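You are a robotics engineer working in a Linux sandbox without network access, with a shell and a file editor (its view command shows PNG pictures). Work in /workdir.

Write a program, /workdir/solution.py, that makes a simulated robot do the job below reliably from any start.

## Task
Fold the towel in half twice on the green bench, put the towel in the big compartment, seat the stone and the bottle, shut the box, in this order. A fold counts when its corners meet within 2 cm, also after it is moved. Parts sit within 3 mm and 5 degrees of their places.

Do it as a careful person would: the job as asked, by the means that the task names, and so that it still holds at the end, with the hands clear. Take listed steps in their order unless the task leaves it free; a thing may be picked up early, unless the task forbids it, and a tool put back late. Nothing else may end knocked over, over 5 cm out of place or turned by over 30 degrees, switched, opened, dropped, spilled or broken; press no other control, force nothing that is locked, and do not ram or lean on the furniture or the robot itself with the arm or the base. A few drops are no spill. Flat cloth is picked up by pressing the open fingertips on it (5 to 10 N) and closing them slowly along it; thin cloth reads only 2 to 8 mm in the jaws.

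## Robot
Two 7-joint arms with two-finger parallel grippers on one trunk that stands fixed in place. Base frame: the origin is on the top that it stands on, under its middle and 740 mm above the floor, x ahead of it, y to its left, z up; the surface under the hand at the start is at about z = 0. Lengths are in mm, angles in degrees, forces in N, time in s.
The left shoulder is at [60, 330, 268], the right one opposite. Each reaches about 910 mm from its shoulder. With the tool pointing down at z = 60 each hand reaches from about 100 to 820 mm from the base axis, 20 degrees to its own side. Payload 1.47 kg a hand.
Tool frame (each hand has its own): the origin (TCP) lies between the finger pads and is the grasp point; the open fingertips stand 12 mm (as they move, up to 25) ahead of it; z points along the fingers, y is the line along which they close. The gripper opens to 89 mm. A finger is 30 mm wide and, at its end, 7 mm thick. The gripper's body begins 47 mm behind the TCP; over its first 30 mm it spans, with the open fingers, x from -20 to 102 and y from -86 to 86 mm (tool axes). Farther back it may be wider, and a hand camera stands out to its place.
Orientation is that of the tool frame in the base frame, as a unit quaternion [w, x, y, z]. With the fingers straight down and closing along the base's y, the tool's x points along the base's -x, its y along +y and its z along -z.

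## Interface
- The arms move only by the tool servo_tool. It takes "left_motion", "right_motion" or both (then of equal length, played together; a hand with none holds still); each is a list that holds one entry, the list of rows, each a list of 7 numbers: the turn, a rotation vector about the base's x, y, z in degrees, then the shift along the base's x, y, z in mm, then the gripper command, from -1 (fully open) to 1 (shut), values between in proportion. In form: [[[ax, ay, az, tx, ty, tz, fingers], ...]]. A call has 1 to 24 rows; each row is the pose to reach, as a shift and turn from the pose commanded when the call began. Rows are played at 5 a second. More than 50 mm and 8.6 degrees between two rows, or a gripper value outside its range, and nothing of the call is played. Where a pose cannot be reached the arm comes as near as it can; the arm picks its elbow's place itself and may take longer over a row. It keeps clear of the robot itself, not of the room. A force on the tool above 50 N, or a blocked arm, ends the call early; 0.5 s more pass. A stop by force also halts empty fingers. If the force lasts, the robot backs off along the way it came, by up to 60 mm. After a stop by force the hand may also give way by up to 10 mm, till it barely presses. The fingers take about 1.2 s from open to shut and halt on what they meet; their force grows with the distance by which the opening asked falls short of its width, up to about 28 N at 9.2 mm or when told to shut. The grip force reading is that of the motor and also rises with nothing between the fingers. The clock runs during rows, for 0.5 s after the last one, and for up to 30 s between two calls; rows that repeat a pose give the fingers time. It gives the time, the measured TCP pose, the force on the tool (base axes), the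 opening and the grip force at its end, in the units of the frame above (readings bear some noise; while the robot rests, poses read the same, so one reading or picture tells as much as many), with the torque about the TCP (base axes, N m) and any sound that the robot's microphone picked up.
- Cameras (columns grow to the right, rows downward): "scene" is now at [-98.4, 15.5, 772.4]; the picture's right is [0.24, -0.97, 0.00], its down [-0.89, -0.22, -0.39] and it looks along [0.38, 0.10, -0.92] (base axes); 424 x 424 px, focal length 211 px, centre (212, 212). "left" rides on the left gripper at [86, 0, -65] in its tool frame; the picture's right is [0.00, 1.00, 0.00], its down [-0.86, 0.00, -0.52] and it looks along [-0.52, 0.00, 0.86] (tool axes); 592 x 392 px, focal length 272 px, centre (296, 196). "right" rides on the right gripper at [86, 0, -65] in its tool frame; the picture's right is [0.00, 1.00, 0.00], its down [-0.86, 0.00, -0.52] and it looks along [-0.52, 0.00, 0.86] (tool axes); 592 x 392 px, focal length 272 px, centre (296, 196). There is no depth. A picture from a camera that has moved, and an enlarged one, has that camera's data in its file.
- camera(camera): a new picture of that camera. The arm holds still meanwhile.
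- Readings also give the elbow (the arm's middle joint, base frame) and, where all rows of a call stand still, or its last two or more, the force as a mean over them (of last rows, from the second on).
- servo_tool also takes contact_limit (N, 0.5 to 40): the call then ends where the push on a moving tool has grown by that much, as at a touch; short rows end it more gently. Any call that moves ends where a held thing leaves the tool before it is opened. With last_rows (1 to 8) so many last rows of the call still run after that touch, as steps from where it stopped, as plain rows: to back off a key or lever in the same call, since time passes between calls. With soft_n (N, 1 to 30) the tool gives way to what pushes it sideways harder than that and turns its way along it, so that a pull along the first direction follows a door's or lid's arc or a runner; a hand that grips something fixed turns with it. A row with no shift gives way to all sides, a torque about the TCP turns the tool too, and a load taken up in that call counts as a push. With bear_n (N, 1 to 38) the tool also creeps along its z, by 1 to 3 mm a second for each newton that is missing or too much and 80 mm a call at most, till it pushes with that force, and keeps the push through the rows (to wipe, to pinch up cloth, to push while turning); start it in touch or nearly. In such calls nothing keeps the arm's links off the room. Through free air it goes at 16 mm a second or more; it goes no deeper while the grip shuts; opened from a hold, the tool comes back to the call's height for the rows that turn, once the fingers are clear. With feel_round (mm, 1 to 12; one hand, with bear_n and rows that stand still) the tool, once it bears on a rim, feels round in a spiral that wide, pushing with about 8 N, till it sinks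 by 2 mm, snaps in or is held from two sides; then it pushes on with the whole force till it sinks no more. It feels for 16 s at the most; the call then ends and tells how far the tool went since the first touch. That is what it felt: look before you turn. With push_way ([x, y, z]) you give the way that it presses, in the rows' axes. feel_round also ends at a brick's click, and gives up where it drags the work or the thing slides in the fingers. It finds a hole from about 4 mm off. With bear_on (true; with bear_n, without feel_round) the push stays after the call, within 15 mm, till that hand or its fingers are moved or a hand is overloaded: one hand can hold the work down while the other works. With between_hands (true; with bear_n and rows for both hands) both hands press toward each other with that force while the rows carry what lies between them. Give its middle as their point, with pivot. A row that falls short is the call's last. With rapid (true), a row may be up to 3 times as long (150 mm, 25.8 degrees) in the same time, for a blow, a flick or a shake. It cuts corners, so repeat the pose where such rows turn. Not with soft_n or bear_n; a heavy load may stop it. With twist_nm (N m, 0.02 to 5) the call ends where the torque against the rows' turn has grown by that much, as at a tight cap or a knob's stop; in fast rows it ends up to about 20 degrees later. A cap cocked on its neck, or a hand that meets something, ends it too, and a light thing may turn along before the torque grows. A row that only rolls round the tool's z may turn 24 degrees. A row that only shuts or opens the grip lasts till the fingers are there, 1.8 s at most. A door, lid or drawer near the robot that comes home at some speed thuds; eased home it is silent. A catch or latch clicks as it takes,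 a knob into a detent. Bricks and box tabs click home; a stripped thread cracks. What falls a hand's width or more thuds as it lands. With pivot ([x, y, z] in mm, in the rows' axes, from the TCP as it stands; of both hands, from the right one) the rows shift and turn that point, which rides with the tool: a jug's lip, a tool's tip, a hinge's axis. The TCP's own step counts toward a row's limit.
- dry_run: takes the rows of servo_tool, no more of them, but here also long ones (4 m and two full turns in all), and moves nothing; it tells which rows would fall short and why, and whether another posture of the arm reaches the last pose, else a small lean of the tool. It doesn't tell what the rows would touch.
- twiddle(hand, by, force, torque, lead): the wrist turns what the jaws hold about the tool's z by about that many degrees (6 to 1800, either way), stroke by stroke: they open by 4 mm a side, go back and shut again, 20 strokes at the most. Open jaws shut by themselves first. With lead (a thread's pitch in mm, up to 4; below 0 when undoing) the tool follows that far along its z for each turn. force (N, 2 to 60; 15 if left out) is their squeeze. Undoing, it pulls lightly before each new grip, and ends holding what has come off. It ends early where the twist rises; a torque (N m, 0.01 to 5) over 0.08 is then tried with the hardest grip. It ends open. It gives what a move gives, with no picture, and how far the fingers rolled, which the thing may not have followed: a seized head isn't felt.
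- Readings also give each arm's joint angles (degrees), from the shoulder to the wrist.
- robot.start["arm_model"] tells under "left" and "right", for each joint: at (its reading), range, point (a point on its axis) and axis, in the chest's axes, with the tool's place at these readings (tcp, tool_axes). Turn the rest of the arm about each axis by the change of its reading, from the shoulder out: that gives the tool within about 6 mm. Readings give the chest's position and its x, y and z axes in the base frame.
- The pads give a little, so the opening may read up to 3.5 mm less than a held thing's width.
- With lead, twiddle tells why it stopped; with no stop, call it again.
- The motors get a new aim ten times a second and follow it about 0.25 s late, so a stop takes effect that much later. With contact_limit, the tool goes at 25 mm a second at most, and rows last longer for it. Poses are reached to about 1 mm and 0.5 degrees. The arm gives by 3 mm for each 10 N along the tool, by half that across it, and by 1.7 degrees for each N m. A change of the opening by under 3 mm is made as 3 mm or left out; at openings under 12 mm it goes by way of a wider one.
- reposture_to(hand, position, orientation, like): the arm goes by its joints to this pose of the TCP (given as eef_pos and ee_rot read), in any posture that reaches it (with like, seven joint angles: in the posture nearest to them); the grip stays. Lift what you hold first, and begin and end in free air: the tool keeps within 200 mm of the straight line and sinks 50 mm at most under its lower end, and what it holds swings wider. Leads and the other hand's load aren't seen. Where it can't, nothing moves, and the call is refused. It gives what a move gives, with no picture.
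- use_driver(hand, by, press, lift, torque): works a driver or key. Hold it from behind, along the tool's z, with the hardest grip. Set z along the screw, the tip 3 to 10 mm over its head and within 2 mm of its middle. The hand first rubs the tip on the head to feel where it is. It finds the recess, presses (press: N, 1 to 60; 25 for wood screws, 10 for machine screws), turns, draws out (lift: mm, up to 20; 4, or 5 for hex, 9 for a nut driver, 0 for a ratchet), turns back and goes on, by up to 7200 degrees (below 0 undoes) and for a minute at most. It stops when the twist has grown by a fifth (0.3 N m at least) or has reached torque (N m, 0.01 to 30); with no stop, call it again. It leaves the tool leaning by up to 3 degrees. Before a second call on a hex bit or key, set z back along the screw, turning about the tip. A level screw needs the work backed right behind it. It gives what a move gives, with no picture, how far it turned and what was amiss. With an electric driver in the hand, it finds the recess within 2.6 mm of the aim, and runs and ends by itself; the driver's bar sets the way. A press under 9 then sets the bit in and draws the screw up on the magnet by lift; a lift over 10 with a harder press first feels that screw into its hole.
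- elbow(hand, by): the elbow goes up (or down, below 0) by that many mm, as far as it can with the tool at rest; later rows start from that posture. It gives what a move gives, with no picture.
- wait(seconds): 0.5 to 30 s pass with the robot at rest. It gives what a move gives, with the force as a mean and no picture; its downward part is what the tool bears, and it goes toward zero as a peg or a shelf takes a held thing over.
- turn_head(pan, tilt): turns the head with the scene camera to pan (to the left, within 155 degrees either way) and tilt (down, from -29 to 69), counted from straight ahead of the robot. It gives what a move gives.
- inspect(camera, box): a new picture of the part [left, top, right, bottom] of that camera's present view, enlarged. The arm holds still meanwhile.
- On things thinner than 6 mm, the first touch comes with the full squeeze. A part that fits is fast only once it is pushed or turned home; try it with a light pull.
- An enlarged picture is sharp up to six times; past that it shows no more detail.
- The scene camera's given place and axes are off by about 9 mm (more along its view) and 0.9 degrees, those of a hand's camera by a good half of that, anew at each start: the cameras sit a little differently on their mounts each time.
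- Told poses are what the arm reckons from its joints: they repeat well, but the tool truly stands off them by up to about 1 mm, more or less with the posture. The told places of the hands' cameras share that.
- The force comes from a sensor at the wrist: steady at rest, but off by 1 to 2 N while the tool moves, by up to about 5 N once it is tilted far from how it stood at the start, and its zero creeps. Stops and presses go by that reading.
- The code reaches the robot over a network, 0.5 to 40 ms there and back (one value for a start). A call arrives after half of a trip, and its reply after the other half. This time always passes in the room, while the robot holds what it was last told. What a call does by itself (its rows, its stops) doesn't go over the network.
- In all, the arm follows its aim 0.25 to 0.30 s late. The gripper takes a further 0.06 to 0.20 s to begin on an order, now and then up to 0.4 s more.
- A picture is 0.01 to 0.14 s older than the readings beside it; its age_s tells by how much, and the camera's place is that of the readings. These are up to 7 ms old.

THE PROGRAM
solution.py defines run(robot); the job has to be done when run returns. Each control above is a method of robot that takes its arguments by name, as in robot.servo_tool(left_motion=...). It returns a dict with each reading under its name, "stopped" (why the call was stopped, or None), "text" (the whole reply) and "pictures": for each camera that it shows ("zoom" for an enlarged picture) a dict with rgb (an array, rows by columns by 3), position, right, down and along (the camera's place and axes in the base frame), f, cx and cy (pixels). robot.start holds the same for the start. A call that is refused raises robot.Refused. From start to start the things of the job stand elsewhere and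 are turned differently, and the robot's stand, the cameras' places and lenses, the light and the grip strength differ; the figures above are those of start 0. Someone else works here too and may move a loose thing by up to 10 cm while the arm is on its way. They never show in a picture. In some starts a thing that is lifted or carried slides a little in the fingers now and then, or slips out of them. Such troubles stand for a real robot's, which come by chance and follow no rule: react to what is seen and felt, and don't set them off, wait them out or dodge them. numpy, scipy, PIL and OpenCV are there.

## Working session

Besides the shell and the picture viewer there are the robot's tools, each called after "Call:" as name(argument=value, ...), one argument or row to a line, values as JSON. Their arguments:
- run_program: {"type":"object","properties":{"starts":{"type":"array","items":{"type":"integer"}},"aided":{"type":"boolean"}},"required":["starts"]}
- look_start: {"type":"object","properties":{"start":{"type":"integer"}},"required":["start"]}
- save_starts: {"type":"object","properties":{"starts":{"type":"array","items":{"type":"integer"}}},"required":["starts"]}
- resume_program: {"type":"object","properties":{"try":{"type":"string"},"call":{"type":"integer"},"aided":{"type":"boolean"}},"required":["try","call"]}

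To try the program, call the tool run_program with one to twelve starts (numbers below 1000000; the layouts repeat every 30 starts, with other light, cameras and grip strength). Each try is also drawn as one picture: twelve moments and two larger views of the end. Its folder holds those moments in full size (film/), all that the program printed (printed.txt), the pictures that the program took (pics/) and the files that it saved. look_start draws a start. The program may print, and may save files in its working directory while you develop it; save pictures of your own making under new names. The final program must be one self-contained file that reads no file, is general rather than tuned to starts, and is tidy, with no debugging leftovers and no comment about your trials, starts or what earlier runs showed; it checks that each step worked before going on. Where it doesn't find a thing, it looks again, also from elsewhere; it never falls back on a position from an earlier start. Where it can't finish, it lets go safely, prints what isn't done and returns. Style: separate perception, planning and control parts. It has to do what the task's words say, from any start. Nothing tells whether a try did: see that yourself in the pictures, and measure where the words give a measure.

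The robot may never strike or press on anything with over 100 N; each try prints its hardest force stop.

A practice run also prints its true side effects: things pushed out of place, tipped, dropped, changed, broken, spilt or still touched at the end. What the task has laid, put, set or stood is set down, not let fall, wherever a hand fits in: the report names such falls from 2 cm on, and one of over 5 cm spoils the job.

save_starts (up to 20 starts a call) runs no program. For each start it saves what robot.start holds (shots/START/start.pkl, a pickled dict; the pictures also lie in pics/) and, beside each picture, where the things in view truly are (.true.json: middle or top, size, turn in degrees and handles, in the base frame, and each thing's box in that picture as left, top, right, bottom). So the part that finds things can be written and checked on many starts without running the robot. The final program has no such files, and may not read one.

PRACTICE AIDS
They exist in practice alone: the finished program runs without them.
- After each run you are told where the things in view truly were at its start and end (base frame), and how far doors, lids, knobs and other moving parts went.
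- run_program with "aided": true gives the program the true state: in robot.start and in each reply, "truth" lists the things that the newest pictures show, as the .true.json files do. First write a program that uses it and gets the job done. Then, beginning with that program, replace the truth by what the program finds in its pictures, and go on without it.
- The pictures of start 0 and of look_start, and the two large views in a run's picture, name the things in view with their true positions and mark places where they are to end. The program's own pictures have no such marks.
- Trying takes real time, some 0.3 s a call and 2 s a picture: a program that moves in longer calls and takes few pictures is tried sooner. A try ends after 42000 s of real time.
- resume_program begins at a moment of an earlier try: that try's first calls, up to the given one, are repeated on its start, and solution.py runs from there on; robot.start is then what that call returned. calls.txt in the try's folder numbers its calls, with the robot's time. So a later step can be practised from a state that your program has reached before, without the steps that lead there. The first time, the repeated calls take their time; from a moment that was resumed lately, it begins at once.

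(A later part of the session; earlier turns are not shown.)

```bash
cd /workdir && cat >> dev/tail.py <<'EOF'
def _init(s, *a):
    Exception.__init__(s, *a); note('TROUBLE', *a); _S.setdefault('troubles', []).append(str(a[0])[:60])
Trouble.__init__ = _init
EOF
cat > dev/rigid.py <<'EOF'
for n in ('fit_held','plan_relay','locate_roughly'): trace(globals(), n)
trace(Workplace, 'measure'); trace(Packer, '_approach'); trace(Packer, '_sits')
def run(robot):
    place = _S['place'] = Workplace(Spy(robot))
    try:
        t = [t for t in robot.start['truth'] if t['name'] == 'towel'][0]
        place.towel = type('T', (), dict(prism=bounding_rect(np.array(t['corners']), 30.)))
        place.survey(); note('bench', place.bench, place.wall, place.eyes.mounts['scene'], brief(list(place.things.values())))
        packer = _S['packer'] = Packer(place)
        for name in ('stone', 'bottle', 'lid'):
            for k in range(6):
                try: packer.seat(name); break
                except Trouble: pass
            else: raise Trouble('gave up')
        print('DONE', _S.get('troubles'))
    except Exception: note(traceback.format_exc()); print(traceback.format_exc()[-150:], _S.get('troubles'))
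EOF
python3 dev/build.py dev/tail.py dev/rigid.py
```

```text
(no output)
```

Call:
run_program(
  starts=[1,7,8,10,11,13,17,19],
  aided=true,
)

```text
start 1: the program ran to its end; ended at 274 s after 184 calls; force stops 0; side effects: none; picture: runs/037_start1/film.png
truly, at the start (base frame, mm): towel middle [238.0, -217.0, 16.0], its own corners [[220.0, -220.0, 1.0], [170.0, -253.0, 15.0], [188.0, -258.0, 22.0], [314.0, -128.0, 1.0]], 28% lying open; green bench top [283.0, -219.0, 0.0], turned -91.0 degrees; cleaning kit box middle [173.0, -586.0, 31.0], turned -38.0 degrees; oilstone middle [55.0, -127.0, 13.0], turned 38.0 degrees; kit box lid middle [391.0, 21.0, 20.0], turned 170.0 degrees
truly, at the end (base frame, mm): towel middle [238.0, -217.0, 16.0], its own corners [[220.0, -220.0, 1.0], [170.0, -253.0, 15.0], [188.0, -258.0, 22.0], [314.0, -128.0, 1.0]], 28% lying open; green bench top [283.0, -219.0, 0.0], turned -91.0 degrees; cleaning kit box middle [173.0, -586.0, 31.0], turned -38.0 degrees; oilstone middle [205.0, 34.0, 13.0], turned -83.0 degrees; dropper bottle middle [93.0, -24.0, 23.0], turned -137.0 degrees; kit box lid middle [391.0, 21.0, 20.0], turned 170.0 degrees
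call last):
  File "solution.py", line 1526, in run
    else: raise Trouble('gave up')
          ^^^^^^^^^^^^^^^^^^^^^^^^
<run_path>.Trouble: gave up
 ['stopped (right hand): the held thing left the tool; the comm', 'stopped in row 5 (right hand): the held thing left the tool;', 'the box is not where it was', 'the box is not where it was', 'the box is not where it was', 'the box is not where it was', 'gave up']

start 7: the program ran to its end; ended at 427 s after 263 calls; force stops 0; side effects: none; picture: runs/037_start7/film.png
truly, at the start (base frame, mm): towel middle [245.0, 151.0, 14.0], its own corners [[224.0, 144.0, 1.0], [199.0, 108.0, 24.0], [198.0, 90.0, 19.0], [312.0, 257.0, 1.0]], 29% lying open; green bench top [304.0, 104.0, 0.0], turned -94.0 degrees; big compartment top [284.0, -271.0, 6.0], turned -39.0 degrees; cleaning kit box middle [303.0, -247.0, 31.0], turned -39.0 degrees; oilstone middle [70.0, 151.0, 13.0], turned 37.0 degrees; kit box lid middle [407.0, 464.0, 20.0], turned -141.0 degrees
truly, at the end (base frame, mm): towel middle [246.0, 150.0, 14.0], its own corners [[224.0, 144.0, 1.0], [200.0, 116.0, 21.0], [198.0, 84.0, 18.0], [312.0, 257.0, 1.0]], 29% lying open; green bench top [304.0, 104.0, 0.0], turned -94.0 degrees; cleaning kit box middle [304.0, -248.0, 31.0], turned -40.0 degrees; oilstone middle [389.0, -205.0, 21.0], turned -40.0 degrees; kit box lid middle [304.0, -249.0, 76.0], turned 140.0 degrees
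DONE ['stopped in row 5 (right hand): the held thing left the tool;', 'the box is not where it was', 'stopped in row 5 (left hand): the held thing left the tool; ', 'stopped in row 5 (left hand): the held thing left the tool; ', 'stopped in row 5 (left hand): the held thing left the tool; ', 'out of reach', 'out of reach', 'out of reach', 'stopped in row 1 (left hand): the held thing left the tool; ', 'out of reach']

start 8: the program ran to its end; ended at 265 s after 186 calls; force stops 0; side effects: none; picture: runs/037_start8/film.png
truly, at the start (base frame, mm): towel middle [220.0, -145.0, 15.0], its own corners [[241.0, -145.0, 1.0], [281.0, -96.0, 4.0], [270.0, -136.0, 23.0], [138.0, -231.0, 1.0]], 28% lying open; green bench top [175.0, -183.0, 0.0], turned 95.0 degrees; big compartment top [188.0, 89.0, 6.0], turned 7.0 degrees; cleaning kit box middle [184.0, 120.0, 31.0], turned 7.0 degrees; oilstone middle [387.0, -29.0, 13.0], turned -171.0 degrees; dropper bottle middle [503.0, -595.0, 23.0], turned -45.0 degrees; kit box lid middle [301.0, -436.0, 20.0], turned 86.0 degrees
truly, at the end (base frame, mm): towel middle [220.0, -145.0, 15.0], its own corners [[241.0, -145.0, 1.0], [281.0, -96.0, 4.0], [270.0, -136.0, 23.0], [138.0, -231.0, 1.0]], 28% lying open; green bench top [175.0, -183.0, 0.0], turned 95.0 degrees; big compartment top [188.0, 89.0, 6.0], turned 7.0 degrees; cleaning kit box middle [184.0, 120.0, 31.0], turned 7.0 degrees; oilstone middle [411.0, 26.0, 13.0], turned 96.0 degrees; kit box lid middle [301.0, -436.0, 20.0], turned 86.0 degrees
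call last):
  File "solution.py", line 1526, in run
    else: raise Trouble('gave up')
          ^^^^^^^^^^^^^^^^^^^^^^^^
<run_path>.Trouble: gave up
 ['a posture was refused: it found no way there; nothing moved', 'the box is not where it was', 'the box is not where it was', 'the box is not where it was', 'the box is not where it was', 'the box is not where it was', 'the box is not where it was', 'gave up']

start 10: the program ran to its end; ended at 294 s after 172 calls; force stops 0; side effects: none; picture: runs/037_start10/film.png
truly, at the start (base frame, mm): towel middle [313.0, -142.0, 18.0], its own corners [[331.0, -134.0, 1.0], [345.0, -89.0, 25.0], [344.0, -82.0, 29.0], [264.0, -241.0, 1.0]], 26% lying open; green bench top [162.0, -165.0, 0.0], turned 87.0 degrees; big compartment top [221.0, 153.0, 6.0], turned -110.0 degrees; cleaning kit box middle [250.0, 142.0, 31.0], turned -110.0 degrees; oilstone middle [295.0, -299.0, 13.0], turned -113.0 degrees; dropper bottle middle [298.0, -406.0, 23.0], turned -178.0 degrees; kit box lid middle [95.0, -567.0, 20.0], turned -38.0 degrees
truly, at the end (base frame, mm): towel middle [313.0, -142.0, 18.0], its own corners [[331.0, -134.0, 1.0], [345.0, -89.0, 25.0], [344.0, -82.0, 29.0], [264.0, -241.0, 1.0]], 26% lying open; green bench top [162.0, -165.0, 0.0], turned 87.0 degrees; big compartment top [225.0, 155.0, 6.0], turned -109.0 degrees; cleaning kit box middle [254.0, 145.0, 31.0], turned -109.0 degrees; oilstone middle [325.0, 81.0, 21.0], turned 71.0 degrees; kit box lid middle [254.0, 145.0, 76.0], turned 71.0 degrees
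DONE ['the stone does not go into its place', 'the stone does not go into its place']

start 11: the program ran to its end; ended at 305 s after 195 calls; force stops 0; side effects: none; picture: runs/037_start11/film.png
truly, at the start (base frame, mm): towel middle [198.0, -188.0, 17.0], its own corners [[172.0, -194.0, 1.0], [156.0, -264.0, 21.0], [151.0, -234.0, 22.0], [273.0, -93.0, 1.0]], 25% lying open; green bench top [269.0, -220.0, 0.0], turned -92.0 degrees; cleaning kit box middle [259.0, -557.0, 31.0], turned 26.0 degrees; oilstone middle [17.0, -143.0, 13.0], turned -98.0 degrees; dropper bottle middle [27.0, 167.0, 23.0], turned 43.0 degrees; kit box lid middle [225.0, 62.0, 20.0], turned 89.0 degrees
truly, at the end (base frame, mm): towel middle [198.0, -186.0, 16.0], its own corners [[172.0, -194.0, 1.0], [156.0, -264.0, 22.0], [152.0, -231.0, 23.0], [273.0, -93.0, 1.0]], 26% lying open; green bench top [269.0, -220.0, 0.0], turned -92.0 degrees; cleaning kit box middle [259.0, -556.0, 31.0], turned 26.0 degrees; oilstone middle [255.0, -461.0, 21.0], turned 26.0 degrees; dropper bottle middle [175.0, -497.0, 31.0], turned -23.0 degrees; kit box lid middle [259.0, -555.0, 76.0], turned 26.0 degrees
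DONE ['stopped in row 5 (right hand): the held thing left the tool;', 'the stone is not in the fingers', 'stopped (right hand): the held thing left the tool; the comm', 'the box is not where it was']

start 13: the program ran to its end; ended at 253 s after 144 calls; force stops 0; side effects: none; picture: runs/037_start13/film.png
truly, at the start (base frame, mm): towel middle [204.0, -130.0, 17.0], its own corners [[186.0, -134.0, 1.0], [167.0, -165.0, 19.0], [150.0, -185.0, 16.0], [255.0, -27.0, 1.0]], 26% lying open; green bench top [280.0, -114.0, 0.0], turned -89.0 degrees; big compartment top [269.0, -403.0, 6.0], turned -25.0 degrees; cleaning kit box middle [282.0, -375.0, 31.0], turned -25.0 degrees; oilstone middle [319.0, 101.0, 13.0], turned -16.0 degrees; dropper bottle middle [62.0, 117.0, 23.0], turned 156.0 degrees; kit box lid middle [274.0, 273.0, 20.0], turned -79.0 degrees
truly, at the end (base frame, mm): towel middle [204.0, -130.0, 17.0], its own corners [[186.0, -134.0, 1.0], [167.0, -165.0, 19.0], [150.0, -185.0, 16.0], [255.0, -27.0, 1.0]], 26% lying open; green bench top [280.0, -114.0, 0.0], turned -89.0 degrees; cleaning kit box middle [282.0, -375.0, 31.0], turned -25.0 degrees; oilstone middle [353.0, -310.0, 21.0], turned 155.0 degrees; dropper bottle middle [275.0, -272.0, 31.0], turned -126.0 degrees; kit box lid middle [283.0, -374.0, 76.0], turned 155.0 degrees
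DONE ['the stone is not in the fingers', 'the lid does not go into its place']

start 17: the program ran to its end; ended at 198 s after 127 calls; force stops 0; side effects: none; picture: runs/037_start17/film.png
truly, at the start (base frame, mm): towel middle [211.0, 126.0, 17.0], its own corners [[190.0, 114.0, 1.0], [176.0, 45.0, 30.0], [179.0, 72.0, 34.0], [273.0, 227.0, 1.0]], 26% lying open; green bench top [295.0, 84.0, 0.0], turned -93.0 degrees; big compartment top [229.0, -147.0, 6.0], turned -83.0 degrees; cleaning kit box middle [260.0, -143.0, 31.0], turned -83.0 degrees; oilstone middle [175.0, 242.0, 13.0], turned -33.0 degrees; dropper bottle middle [52.0, 232.0, 23.0], turned 127.0 degrees; kit box lid middle [367.0, 524.0, 20.0], turned 83.0 degrees
truly, at the end (base frame, mm): towel middle [211.0, 126.0, 17.0], its own corners [[190.0, 114.0, 1.0], [176.0, 45.0, 30.0], [179.0, 72.0, 34.0], [273.0, 227.0, 1.0]], 26% lying open; green bench top [295.0, 84.0, 0.0], turned -93.0 degrees; cleaning kit box middle [259.0, -143.0, 31.0], turned -83.0 degrees; oilstone middle [350.0, -169.0, 21.0], turned 97.0 degrees; dropper bottle middle [342.0, -84.0, 31.0], turned 43.0 degrees; kit box lid middle [258.0, -143.0, 76.0], turned -83.0 degrees
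DONE None

start 19: the program ran to its end; ended at 354 s after 205 calls; force stops 0; side effects: none; picture: runs/037_start19/film.png
truly, at the start (base frame, mm): towel middle [291.0, -171.0, 14.0], its own corners [[273.0, -173.0, 1.0], [237.0, -217.0, 13.0], [243.0, -240.0, 10.0], [372.0, -79.0, 1.0]], 30% lying open; green bench top [314.0, -164.0, 0.0], turned -87.0 degrees; cleaning kit box middle [255.0, -574.0, 31.0], turned -89.0 degrees; oilstone middle [37.0, 219.0, 13.0], turned 171.0 degrees; dropper bottle middle [377.0, -21.0, 23.0], turned -50.0 degrees; kit box lid middle [258.0, 199.0, 20.0], turned 176.0 degrees
truly, at the end (base frame, mm): towel middle [291.0, -171.0, 14.0], its own corners [[273.0, -173.0, 1.0], [237.0, -217.0, 13.0], [243.0, -240.0, 10.0], [372.0, -79.0, 1.0]], 30% lying open; green bench top [314.0, -164.0, 0.0], turned -87.0 degrees; oilstone middle [345.0, -610.0, 21.0], turned 91.0 degrees; dropper bottle middle [343.0, -522.0, 31.0], turned -71.0 degrees; kit box lid middle [255.0, -574.0, 76.0], turned -88.0 degrees
DONE ['the stone is not in the fingers', 'a posture was refused: it found no way there; nothing moved', 'a posture was refused: it found no way there; nothing moved', 'the lid is not seen in its place', 'stopped in row 3 (right hand): the held thing left the tool;']
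```

```bash
cd /workdir && f(){ grep -E "$2" runs/037_start$1/log.txt | sed 's/INHAND //; s/: the held.*/ LEFT/; s/; the commanded.*//; s/ cpu.*//; s/  */ /g; s/\[\([0-9]*\) [0-9]*s\]/\1/' | cut -c1-100 | tr '\n' '|'; echo; echo; }; f 7 "INHAND|TROUBLE|SLID|_approach|roughly|measure b.tt"; f 10 "INHAND stone|TROUBLE|SLID|high|again"; f 13 "INHAND lid|TROUBLE|SLID|high"; f 19 "TROUBLE|SLID|high|_approach|roughly|_sits|measure lid"; for s in 1 8 11 17; do f $s "SLID|high|again"; done
```

```text
24 _approach stone -> carry right to [ 387.2 -203. 8. ] worth 27|29 stone [-0.6 0.1 -0.4] yaw -0.44 tilt 0 w 24.8|30 TROUBLE stopped in row 5 (right hand) LEFT|42 _approach stone -> carry left to [ 387.9 -203.2 8. ] worth 27|47 stone [-0.7 -0.1 -0.7] yaw 0.27 tilt 0 w 24.8|51 stone [-0.3 -0.3 0.1] yaw 0.42 tilt 0 w 24.8|51 TROUBLE the box is not where it was|54 stone [-0.5 0.6 -0. ] yaw 0.27 tilt 1 w 24.8|70 _approach stone -> carry left to [ 387.1 -203. 8. ] worth 70|75 stone [-0.4 -0. -0.5] yaw -0.05 tilt 0 w 24.8|76 TROUBLE stopped in row 5 (left hand) LEFT|89 _approach stone -> carry left to [ 387.3 -203. 8. ] worth 70|94 stone [-0.9 0.3 -0.5] yaw 0.07 tilt 0 w 24.8|95 TROUBLE stopped in row 5 (left hand) LEFT|107 _approach stone -> carry left to [ 387. -203. 8.] worth 70|112 stone [-0.8 -0.1 -0.5] yaw -0.18 tilt 0 w 24.8|113 TROUBLE stopped in row 5 (left hand) LEFT|126 _approach stone -> carry left to [ 387. -203. 8.] worth 70|131 stone [-1.3 -0.1 -0.5] yaw 0.28 tilt 0 w 24.8|134 stone [-1.8 0. -0.4] yaw -0.1 tilt 0 w 24.8|137 stone [-1.3 0.1 -0.7] yaw 0.26 tilt 0 w 24.8|150 measure bottle -> bottle@[162.6 442.6 0. ] -0.7|157 _approach bottle -> carry left to [ 320.3 -146.2 8. ] worth 38|162 bottle [-0.9 -0.2 -0.1] yaw 0 tilt 0 w 27.5|166 bottle [-0.2 -0.1 1. ] yaw 0 tilt 1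 w 27.5|166 SLID [ 0.2 -0.5 11.3] 0.64|167 TROUBLE out of reach|171 bottle [-1.3 -0.6 1.1] yaw 0 tilt 11 w 27.5|171 SLID [ 2.5 -1.2 19.4] 0.61|172 TROUBLE out of reach|173 TROUBLE out of reach|174 TROUBLE stopped in row 1 (left hand) LEFT|176 TROUBLE out of reach|179 measure bottle -> bottle@[382.7 32.7 14. ] 148.6 lying|185 _approach bottle -> carry right to [214. -48.3 0. ] worth -5|190 bottle [ 0.4 -0.1 0.7] yaw 0 tilt 90 w 27.5|194 bottle [ 0.4 -0.2 1.2] yaw 0 tilt 0 w 27.5|194 SLID [-0.8 2.3 1.7] 0.75|204 measure bottle -> bottle@[212.6 -47.6 0. ] -31.5|214 _approach bottle -> carry left to [ 320.1 -146.2 8. ] worth 69|219 bottle [-1. -0.1 -0.5] yaw 0 tilt 0 w 27.5|222 bottle [-1.5 -0.2 -0.4] yaw 0 tilt 0 w 27.5|225 bottle [-1.8 -0.3 -0.6] yaw 0 tilt 0 w 27.5|246 _approach lid -> carry left to [ 303. -248.4 56. ] worth 68|

32 stone [-2.7 -0.2 -0.9] yaw -0.02 tilt 0 w 24.8|35 stone [-2.5 -0.8 -0. ] yaw -0.08 tilt 0 w 24.8|35 box again [-4.4 5.2] 0.17|38 stone [-2.3 -0.1 -0.3] yaw 0.35 tilt 0 w 24.8|38 box again [ 0.1 -0.8] 0.23|41 high 12.19 [-0.3 0.4 0.9] [-0. -0.2 12.2]|42 high 10.1 [0.3 3.3 7.8] [ 1.2 0.1 10.1]|43 high 9.98 [-0.3 1.5 9.6] [ 1.3 -0.4 10. ]|43 TROUBLE the stone does not go into its place|46 stone [-2.9 0.1 -1.9] yaw 0.09 tilt 0 w 24.8|68 stone [-3.7 0.5 -0.5] yaw 0.54 tilt 0 w 24.8|71 stone [-3.3 -0.1 0.3] yaw -0.3 tilt 0 w 24.8|71 box again [-4. 5.4] -0.01|74 stone [-3. -0.4 0.3] yaw 0.22 tilt 0 w 24.8|74 box again [-0.4 -1.5] 0.53|77 high 11.7 [-0.1 -0.2 -1.2] [ 0.7 -0.7 11.7]|78 high 9.3 [-1.7 -3.3 8.4] [ 1.6 -0.5 9.3]|79 high 9.1 [ 0.5 -0.3 7.9] [ 1.4 -0.3 9.1]|79 TROUBLE the stone does not go into its place|82 stone [-2.9 -0.1 -3.1] yaw 0.55 tilt 1 w 24.8|105 stone [-0.4 -0.5 -0.5] yaw 0.39 tilt 0 w 24.8|108 stone [-0.6 -0.6 -0.1] yaw 0.22 tilt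 0 w 24.8|108 box again [1.1 0.6] 0.22|111 stone [-0.1 -0.3 0.1] yaw -0.2 tilt 0 w 24.8|111 box again [-0.6 0.2] -0.1|114 high 0.2 [0.2 0.8 0. ] [ 0.2 -0.1 0.2]|135 box again [ 0.1 -0.2] -0.17|138 box again [-0.1 -0.7] 0.04|141 high 0.17 [0.1 0.4 1. ] [0.4 0.6 0.2]|167 high 0.08 [ 0.3 -0.3 -1.6] [ 0.6 -0. 0.1]|

31 TROUBLE the stone is not in the fingers|58 high -0.1 [ 0.5 -0.4 -0.2] [ 0.7 -0.1 -0.1]|84 high -0.01 [-0.3 0. 0.7] [ 0.6 -0. -0. ]|110 high 11.37 [-0.1 0.1 -2.6] [ 0. -0. 11.4]|110 TROUBLE the lid does not go into its place|139 high 0.2 [-0.1 0. -2.7] [ 0.3 -0.1 0.2]|

14 measure lid -> lid@[257.1 200.1 0. ] 175.8|26 _approach stone -> carry left to [493.5 -1.7 0. ] worth 18|30 TROUBLE the stone is not in the fingers|43 TROUBLE a posture was refused: it found no way there; nothing moved|52 TROUBLE a posture was refused: it found no way there; nothing moved|63 _approach stone -> carry left to [497.7 -70.9 0. ] worth 54|87 _approach stone -> carry right to [ 345.2 -609.9 8. ] worth 70|101 high 0.2 [-0.1 -0.8 -0.2] [ 0.8 -0.7 0.2]|106 _sits stone -> True|114 _approach bottle -> carry right to [ 342.7 -522.2 8. ] worth 69|122 SLID [-0.8 2.6 1.1] 0.77|128 high -0.66 [ 0.3 -0.1 0.2] [ 0.5 -0.4 -0.7]|133 _sits bottle -> True|136 measure lid -> lid@[256.6 199.8 0. ] 175.9|143 _approach lid -> carry right to [ 255.4 -575.3 56. ] worth 68|153 high 6.5 [-0.5 0.4 -2.9] [ 0.1 -0.4 6.5]|154 high 0.9 [-0.3 0.1 -2.1] [-3.8 3.6 0.9]|159 _sits lid -> False|159 TROUBLE the lid is not seen in its place|163 locate_roughly lid -> lid@[ 252.7 -574.3 72.1] 91.3|163 measure lid -> lid@[ 252.7 -574.3 72.1] 91.3|165 _approach lid -> carry right to [319.5 140.1 0. ] worth 80|173 TROUBLE stopped in row 3 (right hand) LEFT|180 measure lid -> lid@[321.7 141.9 0. ] 87.8|189 _approach lid ->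 carry right to [ 254.6 -574. 56. ] worth 68|199 high 0.6 [ 0.1 0.4 -2.3] [ 0.6 -0.4 0.6]|205 _sits lid -> True|

81 box again [ 0.4 -0.4] -0.1|112 box again [-0.6 -0.7] 0.15|119 SLID [ 0.3 1.6 -0.5] 0.62|142 box again [-0. -0.5] -0.02|172 SLID [-0.5 4.8 -2.3] 0.91|172 box again [-0.3 -0.3] 0.02|179 SLID [0.8 2.3 2. ] 0.85|

32 box again [-0.1 -0.5] 0.11|59 box again [0.3 0.6] -0.05|90 SLID [0.4 0. 8.1] 0.64|90 box again [ 0.4 -0.2] -0.05|93 SLID [-1.7 0.2 -7.7] 0.88|117 box again [-0.8 0.6] 0.03|144 box again [ 0.2 -0.2] 0.14|175 box again [ 0.1 -0.5] -0.16|

101 SLID [-0.5 5.3 -0.4] 0.74|101 box again [ 0.3 -1. ] -0.09|104 box again [-0.1 -0.3] 0.19|107 high -0.6 [ 0.1 -0.1 0.4] [ 1.1 -0.3 -0.6]|131 box again [-1.4 0.2] 0.02|159 SLID [-3.6 7.1 3.6] 0.68|159 box again [-0.6 0.8] -0.31|162 box again [0.7 0.3] 0.08|165 high -1.98 [ 0.6 -1.2 -0.1] [ 0.5 -0.7 -2. ]|190 high 0.3 [ 0.6 -1. -1.9] [ 0. -0.1 0.3]|

34 SLID [0.6 0.7 3.1] 0.76|59 box again [0. 1.7] -0.37|62 box again [-0.5 0.5] -0.43|65 high -0.1 [ 0.6 -0.2 0.2] [ 0. -0.1 -0.1]|91 box again [-1. -0.1] -0.32|94 box again [-2.2 2.7] -1.55|97 high -0.68 [-0.2 0.3 0.7] [ 0.9 -0.8 -0.7]|121 high 1.8 [ 0.4 0.3 -2.5] [0.2 1.5 1.8]|122 high -0.4 [0.6 1.6 7.1] [ 0.1 1.2 -0.4]|
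```

```bash
cd /workdir/dev && ls ../runs/037_start19/v1[56]* && cat > t4.py <<'EOF'
from views import *
ims=[]
for f in ['037_start7/v166','037_start8/v090','037_start8/v035','037_start19/v159','037_start19/v161','037_start19/v163']:
    try: v=load(f'/workdir/runs/{f}.pkl')
    except Exception as e: print(e); continue
    im=v.rgb.astype(np.uint8).copy()
    if '19' in f:
        m=v.material('knob'); im[m&~ndimage.binary_erosion(m)]=(255,0,255)
    ims.append(im)
save(ims,3)
EOF
python3 t4.py
```

```text
../runs/037_start19/v159.pkl
../runs/037_start19/v161.pkl
../runs/037_start19/v163.pkl
```

View /workdir/dev/m.png

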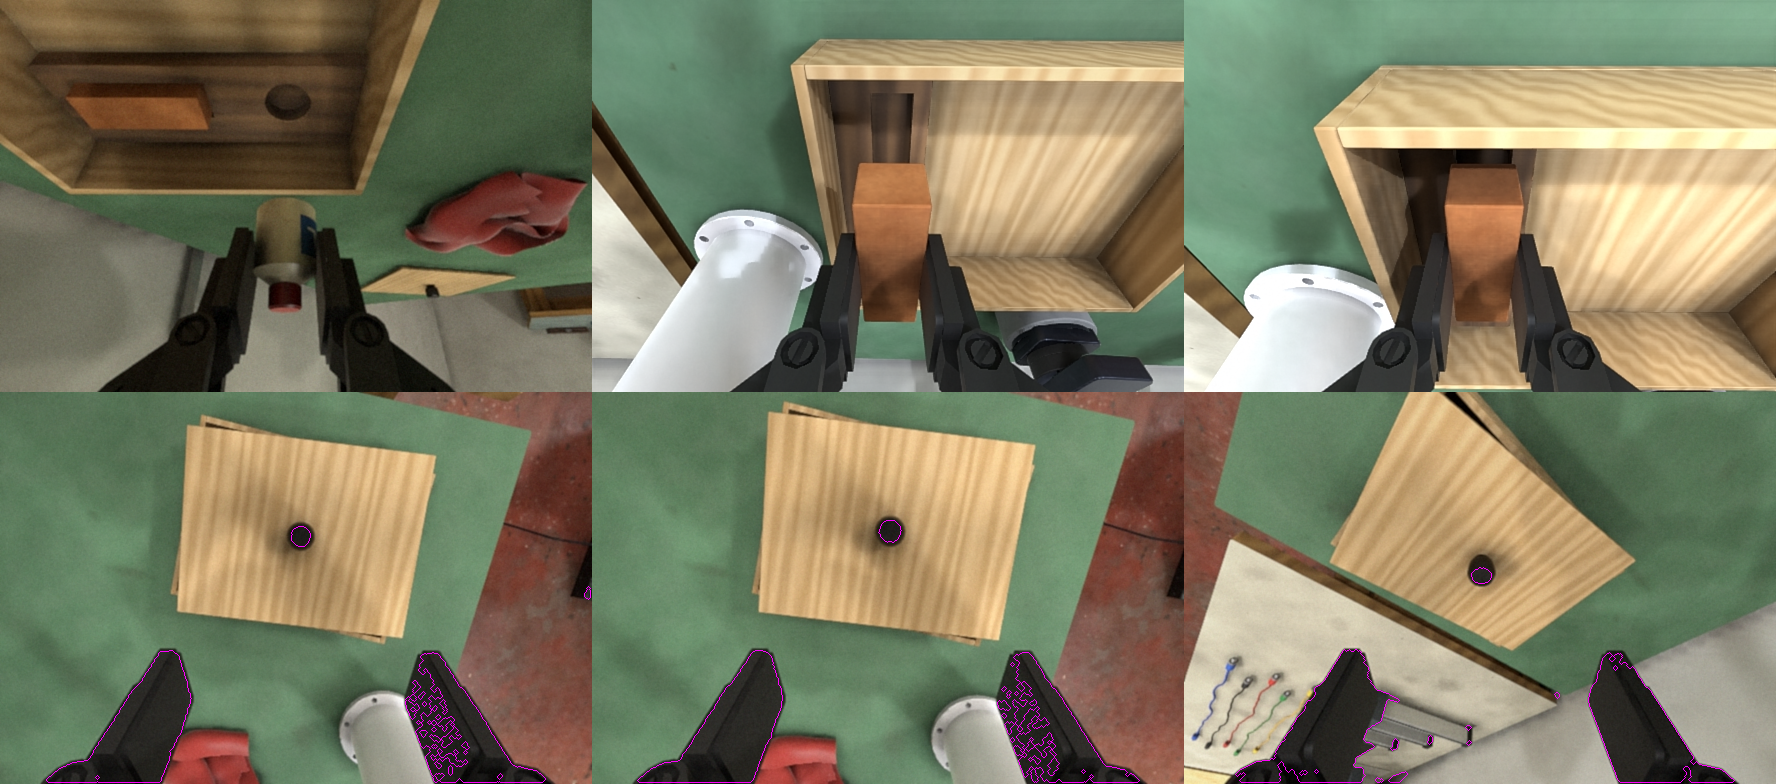

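```bash
cd /workdir && python3 - <<'EOF'
import sys; sys.path.insert(0,'/workdir/dev')
from ed import *
between('c_edges.py','def fit_pocket',None,'''def within_view(view, pose, edges, image):
    """Those of a body's pieces that fall on a part of `image` that is not blanked out."""
    values = view.sample(image, view.project(pose.outward(edges)), np.nan)
    return edges[np.isfinite(values.reshape(len(edges), -1)).all(1)]


def fit_pocket(view, box, held):
    """The box, moved so that its rim and the pockets lie where a view from just above shows them, or None."""
    cover = np.zeros(view.greenness.shape, np.uint8)
    cv2.fillConvexPoly(cover, cv2.convexHull(view.project(held.pose.outward(HULLS[held.name])).round().astype(np.int32)), 1)
    hidden = ndimage.binary_dilation(cover | view.material("finger"), iterations=5)
    shading = 60 * np.log(view.rgb.mean(-1) + 4)
    outlines = []
    for hull, image in [(HULLS["box"], view.greenness)] + [(POCKETS[name], shading) for name in {held.name, "bottle"}]:
        image = np.where(hidden, np.nan, image)
        edges = within_view(view, box.pose, silhouette(view, box.pose, hull), image)
        if hull is not HULLS["box"]:
            over_rim = view.on_plane(view.project(box.pose.outward(edges[:, 0])), box.prism.height)
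            edges = edges[box.prism.distance(over_rim) < -BOX_WALL - 3]
        if len(edges):
            outlines.append((view, image, lambda trial, edges=edges: view.project(standing(trial[:2], trial[2]).outward(edges))))
    place, support = fit_edges((*box.centre, box.yaw), np.array([1.0, 1.0, 0.05]), lambda _: outlines, (8, 4, 2))
    return Thing("box", standing(place[:2], place[2])) if support > 0.45 else None


def fit_held(view, tool, thing, earlier=None):
    """How a held thing lies off from where it is thought to be: a shift and a turn in tool axes.

    With an `earlier` fit, far slides are tried too; they count only if they fit clearly better than it does.
    """
    local, image, lid = tool.inverse().then(thing.pose), 40 * np.log(view.rgb + 12), thing.name == "lid"
    rim = HULLS["lid"][[1, 3, 7, 5]]

    def outlines(slide):
        pose = tool.then(slid(local, slide))
        for hull in (BOTTLE_BODY, BOTTLE_CAP) if thing.name == "bottle" else (HULLS[thing.name],):
            edges = pieces(rim, np.roll(rim, -1, 0), 10) if lid else silhouette(view, pose, hull)
            edges = np.r_[edges[:1], within_view(view, pose, edges, image)]
            yield view, image, lambda trial, edges=edges: view.project(tool.then(slid(local, trial)).outward(edges))

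    spread = np.array([0.3, 0.01, 0.3, 2, 2, 2] if lid else [1, 0.01, 1, 0.01, 0.5, 0.01])
    slide, support = fit_edges(np.zeros(6) if earlier is None else earlier, spread, outlines, (4 if earlier is None else 2.5, 2))
    if earlier is None:
        return slide
    down = -tool.axes[2] * [1, 0, 1]
    trials = itertools.product([2], (0, 9, -9, 20, -20), (0, 7, -7, 15, -15)) if lid else (
        (2, 0, 0), (5, 0, 0), (8, 0, 0), (12, 0, 0), (3, 10, 0), (3, -10, 0))
    fits = [fit_edges(earlier + np.r_[sunk * down, spun * down + [0, tipped, 0]], spread, outlines, (16 if lid else 8, 4, 2))
            for sunk, tipped, spun in trials]
    return max([(slide, support + 0.1), *fits], key=lambda fit: fit[1])[0]


def slid(local, slide):
    pivot = np.array([0.0, 0.0, 16.0])
    return Pose(pivot + slide[:3], turn_matrix(slide[3:])).then(local.shifted(-pivot))
''')
sub('c_edges.py','("knob", 700, 25.0)','("dark", 800, 25.0)')
between('b_view.py','        if name == "dark":','        if name == "grey":','''        if name == "dark":
            return (light < -0.75) & (red > 0.1) & (red < 0.7)
        if name == "finger":
            return ndimage.binary_opening((red > 0.1) & (red < 0.45) & (light < -0.3), iterations=3)
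''')
sub('i_parts.py','''        if name != "lid":
            self.first_fit, _ = fit_held(self.eyes.look(hand), arms.pose(hand), self.held)''','''        self.first_fit = fit_held(self.eyes.look(hand), arms.pose(hand), self.held)''')
between('i_parts.py','        fit, support = fit_held(view','    def _height_over','''        slide = fit_held(view, tool, self.held, self.first_fit) - self.first_fit
        across_view = np.cross(slide[:3], unit(tool.inward(view.pose.point) - self.hold.point))
        if norm(across_view) > 0.7 or norm(slide[:3]) > 3.0 or norm(slide[3:]) > (0.6 if self.name == "lid" else 2.5):
            note("SLID", slide)
            self.hold = slid(self.hold, slide)
        return view

''')
sub('i_parts.py','''        if self.name != "lid":
            self._look_at_hold()
''','''        self._look_at_hold()
''')
between('i_parts.py','    def _aim_at_pocket','    def _press_home','''    def _aim_at_pocket(self, goal):
        """Looks at the box from where the hand is. Returns the goal, moved as the box is seen to lie, or None."""
        known, view = self.place.things["box"], self._look_at_hold()
        box = known if self.name == "lid" else fit_pocket(view, known, self.held)
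        if box is None:
            return None
        note("box again", box.centre - known.centre, box.yaw - known.yaw)
        self.place.things["box"] = box
        return box.pose.then(known.pose.inverse().then(goal))

''')
sub('i_parts.py','''            goal = self._take(name, to_seat)
            if name != "lid":
                goal = self._aim_at_pocket(goal)
                self._poise(goal, 30.0)
                goal = self._aim_at_pocket(goal)
            self._poise(goal, 60.0 if name == "lid" else 20.0)
''','''            goal = self._aim_at_pocket(self._take(name, to_seat))
            if goal is None:
                raise Trouble("the box is not where it was")
            self._poise(goal, 36.0)
            goal = self._aim_at_pocket(goal) or goal
            self._poise(goal, 20.0)
''')
sub('i_parts.py','self._poise(goal, 60.0 if self.name == "lid" else 30.0)','self._poise(goal, 36.0)')
sub('h_control.py','''        self.rest(*HANDS)
        self.arms.reply = self.arms.robot.turn_head(pan=float(''','''        self.rest(*HANDS)
        for hand in HANDS:
            self._learn_mount(hand)
        self.arms.reply = self.arms.robot.turn_head(pan=float(''')
sub('h_control.py','''    def survey(self):''','''    def _learn_mount(self, hand):
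        """Shows a hand's camera its open fingers before one background after another."""
        self.arms.open(hand)
        for wrist in (0.0, 100.0, -100.0, 50.0, -50.0):
            if len(self.eyes.mounts[hand]) < 3:
                self.go(hand, np.r_[resting_posture(hand)[:6], wrist])
                self.eyes.look(hand)
        self.rest(hand)

    def survey(self):''')
sub('/workdir/dev/rigid.py','range(6)','range(12)')
EOF
python3 dev/build.py dev/tail.py dev/rigid.py && cd dev && cat > t5.py <<'EOF'
from views import *
import time
np.set_printoptions(precision=1)
for r in sorted(glob.glob('/workdir/runs/03[57]_start*')):
    ref={}
    for v in run_views(os.path.basename(r)):
        if v.cam=='scene' or not 23<v.width[v.cam]<31: continue
        w=v.width[v.cam]; n='stone' if w<26 else 'bottle' if w<28.5 else 'lid'; t=true_thing(v,n); tool=v.tool[v.cam]
        if not t: continue
        tt=v.truth[NAMES[n]]
        if t.pose.point[2]<1.5:
            if tt['tilt']>5: ref.pop(n,0); continue
            loc=tool.inverse().then(t.pose); loc.point[1]=0
            s=fit_held(v,tool,Thing(n,tool.then(loc))); ref[n]=(loc,s)
        elif n in ref and t.pose.point[2]>25:
            loc,s0=ref[n]; t0=time.time()
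            s=fit_held(v,tool,Thing(n,tool.then(loc)),s0)-s0; e=Thing(n,tool.then(slid(loc,s))); mid=[0,0,tt['size'][2]/2]
            true=tool.inward(tt['centre'])-loc.outward(mid); err=tool.inward(tt['centre'])-slid(loc,s).outward(mid)
            ac=norm(np.cross(s[:3],unit(tool.inward(v.pose.point)-loc.point)))
            flag=ac>.7 or norm(s[:3])>3 or norm(s[3:])>(.6 if n=='lid' else 2.5)
            if flag or norm(true)>2 or n=='lid': print(v.file[14:],n,flag,s,'true',true,tt['tilt'],'err',err,round(wrap(tt['yaw']-e.yaw,180),1) if n!='bottle' else '',f'{time.time()-t0:.1f}s')
EOF
python3 t5.py
```

```text
035_start13/v094.pkl lid True [ 0.1  0.   0.5  5.4 21.5 12.8] true [ 2.  -0.2  2.1] 22 err [-1.7  0.6  1.8] -0.0 0.5s
035_start13/v101.pkl lid True [-0.6  0.  -0.2  2.7 -0.4 14.6] true [-0.6 -0.1 -0.1] 0 err [0.1 0.7 0.1] 0.0 0.6s
035_start3/v094.pkl lid False [ 0.1 -0.  -0.7  0.2 -0.   0.3] true [ 0.  -0.3  0.7] 0 err [-0.1 -0.3  1.4] 0.6 0.6s
035_start3/v098.pkl lid False [-0.  -0.  -0.5  0.2 -0.   0.2] true [-0.  -0.5 -0.2] 0 err [ 0.  -0.5  0.3] 0.7 0.6s
035_start6/v094.pkl lid False [ 0.  -0.   0.  -0.2  0.1 -0.1] true [-0.9 -0.1  0.4] 0 err [-0.9 -0.1  0.4] -0.3 0.6s
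035_start6/v099.pkl lid True [ 0.2  0.  -3.5 -0.3 -0.2 -4.8] true [-0.8 -0.6 -3.5] 0 err [-1.  -0.7  0. ] 0.3 0.6s
037_start1/v119.pkl stone True [ 0.7  0.2  0.3 -0.   1.3  0.5] true [-0.3 -0.7  2.2] 1 err [-1.2 -0.9  1.9] -0.0 0.2s
037_start1/v142.pkl stone True [-0.1 -0.   1.1  0.  -3.5 -0.3] true [ 0.2 -0.5  0.8] 0 err [ 0.9 -0.5 -0.2] 0.0 0.1s
037_start1/v172.pkl stone True [-0.5 -0.   5.   0.  -2.5 -0. ] true [-0.6 -0.7  4.2] 0 err [ 0.3 -0.7 -0.8] 0.5 0.1s
037_start1/v175.pkl stone True [-0.2 -0.   3.4  0.  -1.  -0. ] true [-0.8 -0.5  3.6] 3 err [-0.5 -0.5  0.2] 0.3 0.1s
037_start1/v179.pkl stone True [ 0.2 -0.   8.   0.  -1.2 -0. ] true [ 0.1 -0.5  8.3] 3 err [ 0.1 -0.5  0.4] 0.2 0.1s
037_start10/v035.pkl stone True [ 0.2 -0.   1.3  0.  -2.4  0. ] true [ 0.3 -0.8  0.8] 0 err [ 0.5 -0.8 -0.3] -0.1 0.1s
037_start10/v046.pkl stone True [-2.9  0.   1.8  0.   0.1 -0. ] true [-0.2  0.  -1. ] 0 err [ 2.6  0.  -2.9] 0.1 0.1s
037_start10/v071.pkl stone True [ 4.1 -0.  -4.7  0.   2.6  0. ] true [ 0.5 -0.1  0.8] 0 err [-4.1 -0.1  5.3] -0.8 0.1s
037_start10/v082.pkl stone False [-1.1 -0.   1.7 -0.  -0.1  0. ] true [ 0.8 -0.2 -2.6] 1 err [ 2.  -0.2 -4.3] 0.0 0.1s
037_start11/v101.pkl stone True [-0.7  0.1  6.  -0.  -1.4  0.5] true [-0.2  0.2  4.8] 0 err [ 0.7  0.  -1.2] 0.2 0.1s
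037_start11/v104.pkl stone True [-0.3 -0.   6.  -0.  -2.1  0.1] true [-0.7  0.3  5.1] 0 err [ 0.   0.4 -0.9] -0.2 0.1s
037_start11/v159.pkl bottle True [-1.1 -0.1  5.1  0.   0.6  0. ] true [-1.3 -0.1  5.8] 0 err [-0.2 -0.1  0.7]  0.2s
037_start11/v162.pkl bottle True [-1.1 -0.5  5.1  0.   0.3  0. ] true [-1.6 -0.7  5.4] 4 err [-0.5 -0.2  0.2]  0.2s
037_start13/v052.pkl stone True [ 0.6  0.1  0.7 -0.  -1.   0. ] true [0.5 0.1 0.9] 0 err [0.1 0.1 0.2] -0.0 0.1s
037_start13/v055.pkl stone True [ 0.7 -0.2  0.5 -0.  -0.8 -0. ] true [0.7 0.4 0.4] 0 err [ 0.1  0.5 -0.1] -0.0 0.1s
037_start19/v122.pkl bottle True [-1.2 -0.3  3.  -0.   1.8  0. ] true [ 0.3 -0.4  2.2] 0 err [ 1.6 -0.2 -0.8]  0.3s
037_start19/v125.pkl bottle True [ 0.2 -0.1  1.7 -0.   1.3 -0. ] true [ 0.3 -0.4  2.2] 1 err [ 0.  -0.4  0.5]  0.3s
037_start7/v166.pkl bottle True [-0.1  0.1  1.9  0.   5.  -0. ] true [ 0.7 -0.1  1. ] 1 err [ 0.2 -0.2 -1. ]  0.3s
037_start7/v171.pkl bottle True [ 1.2  0.2 -0.   0.   0.8 -0. ] true [ 0.7 -0.6  0.8] 11 err [-0.5 -0.9  0.8]  0.2s
037_start8/v093.pkl stone True [-1.1  0.2 -0.1 -0.   0.8 -0. ] true [ 0.  -0.1  0.1] 8 err [ 1.  -0.3  0.2] 0.1 0.2s
```

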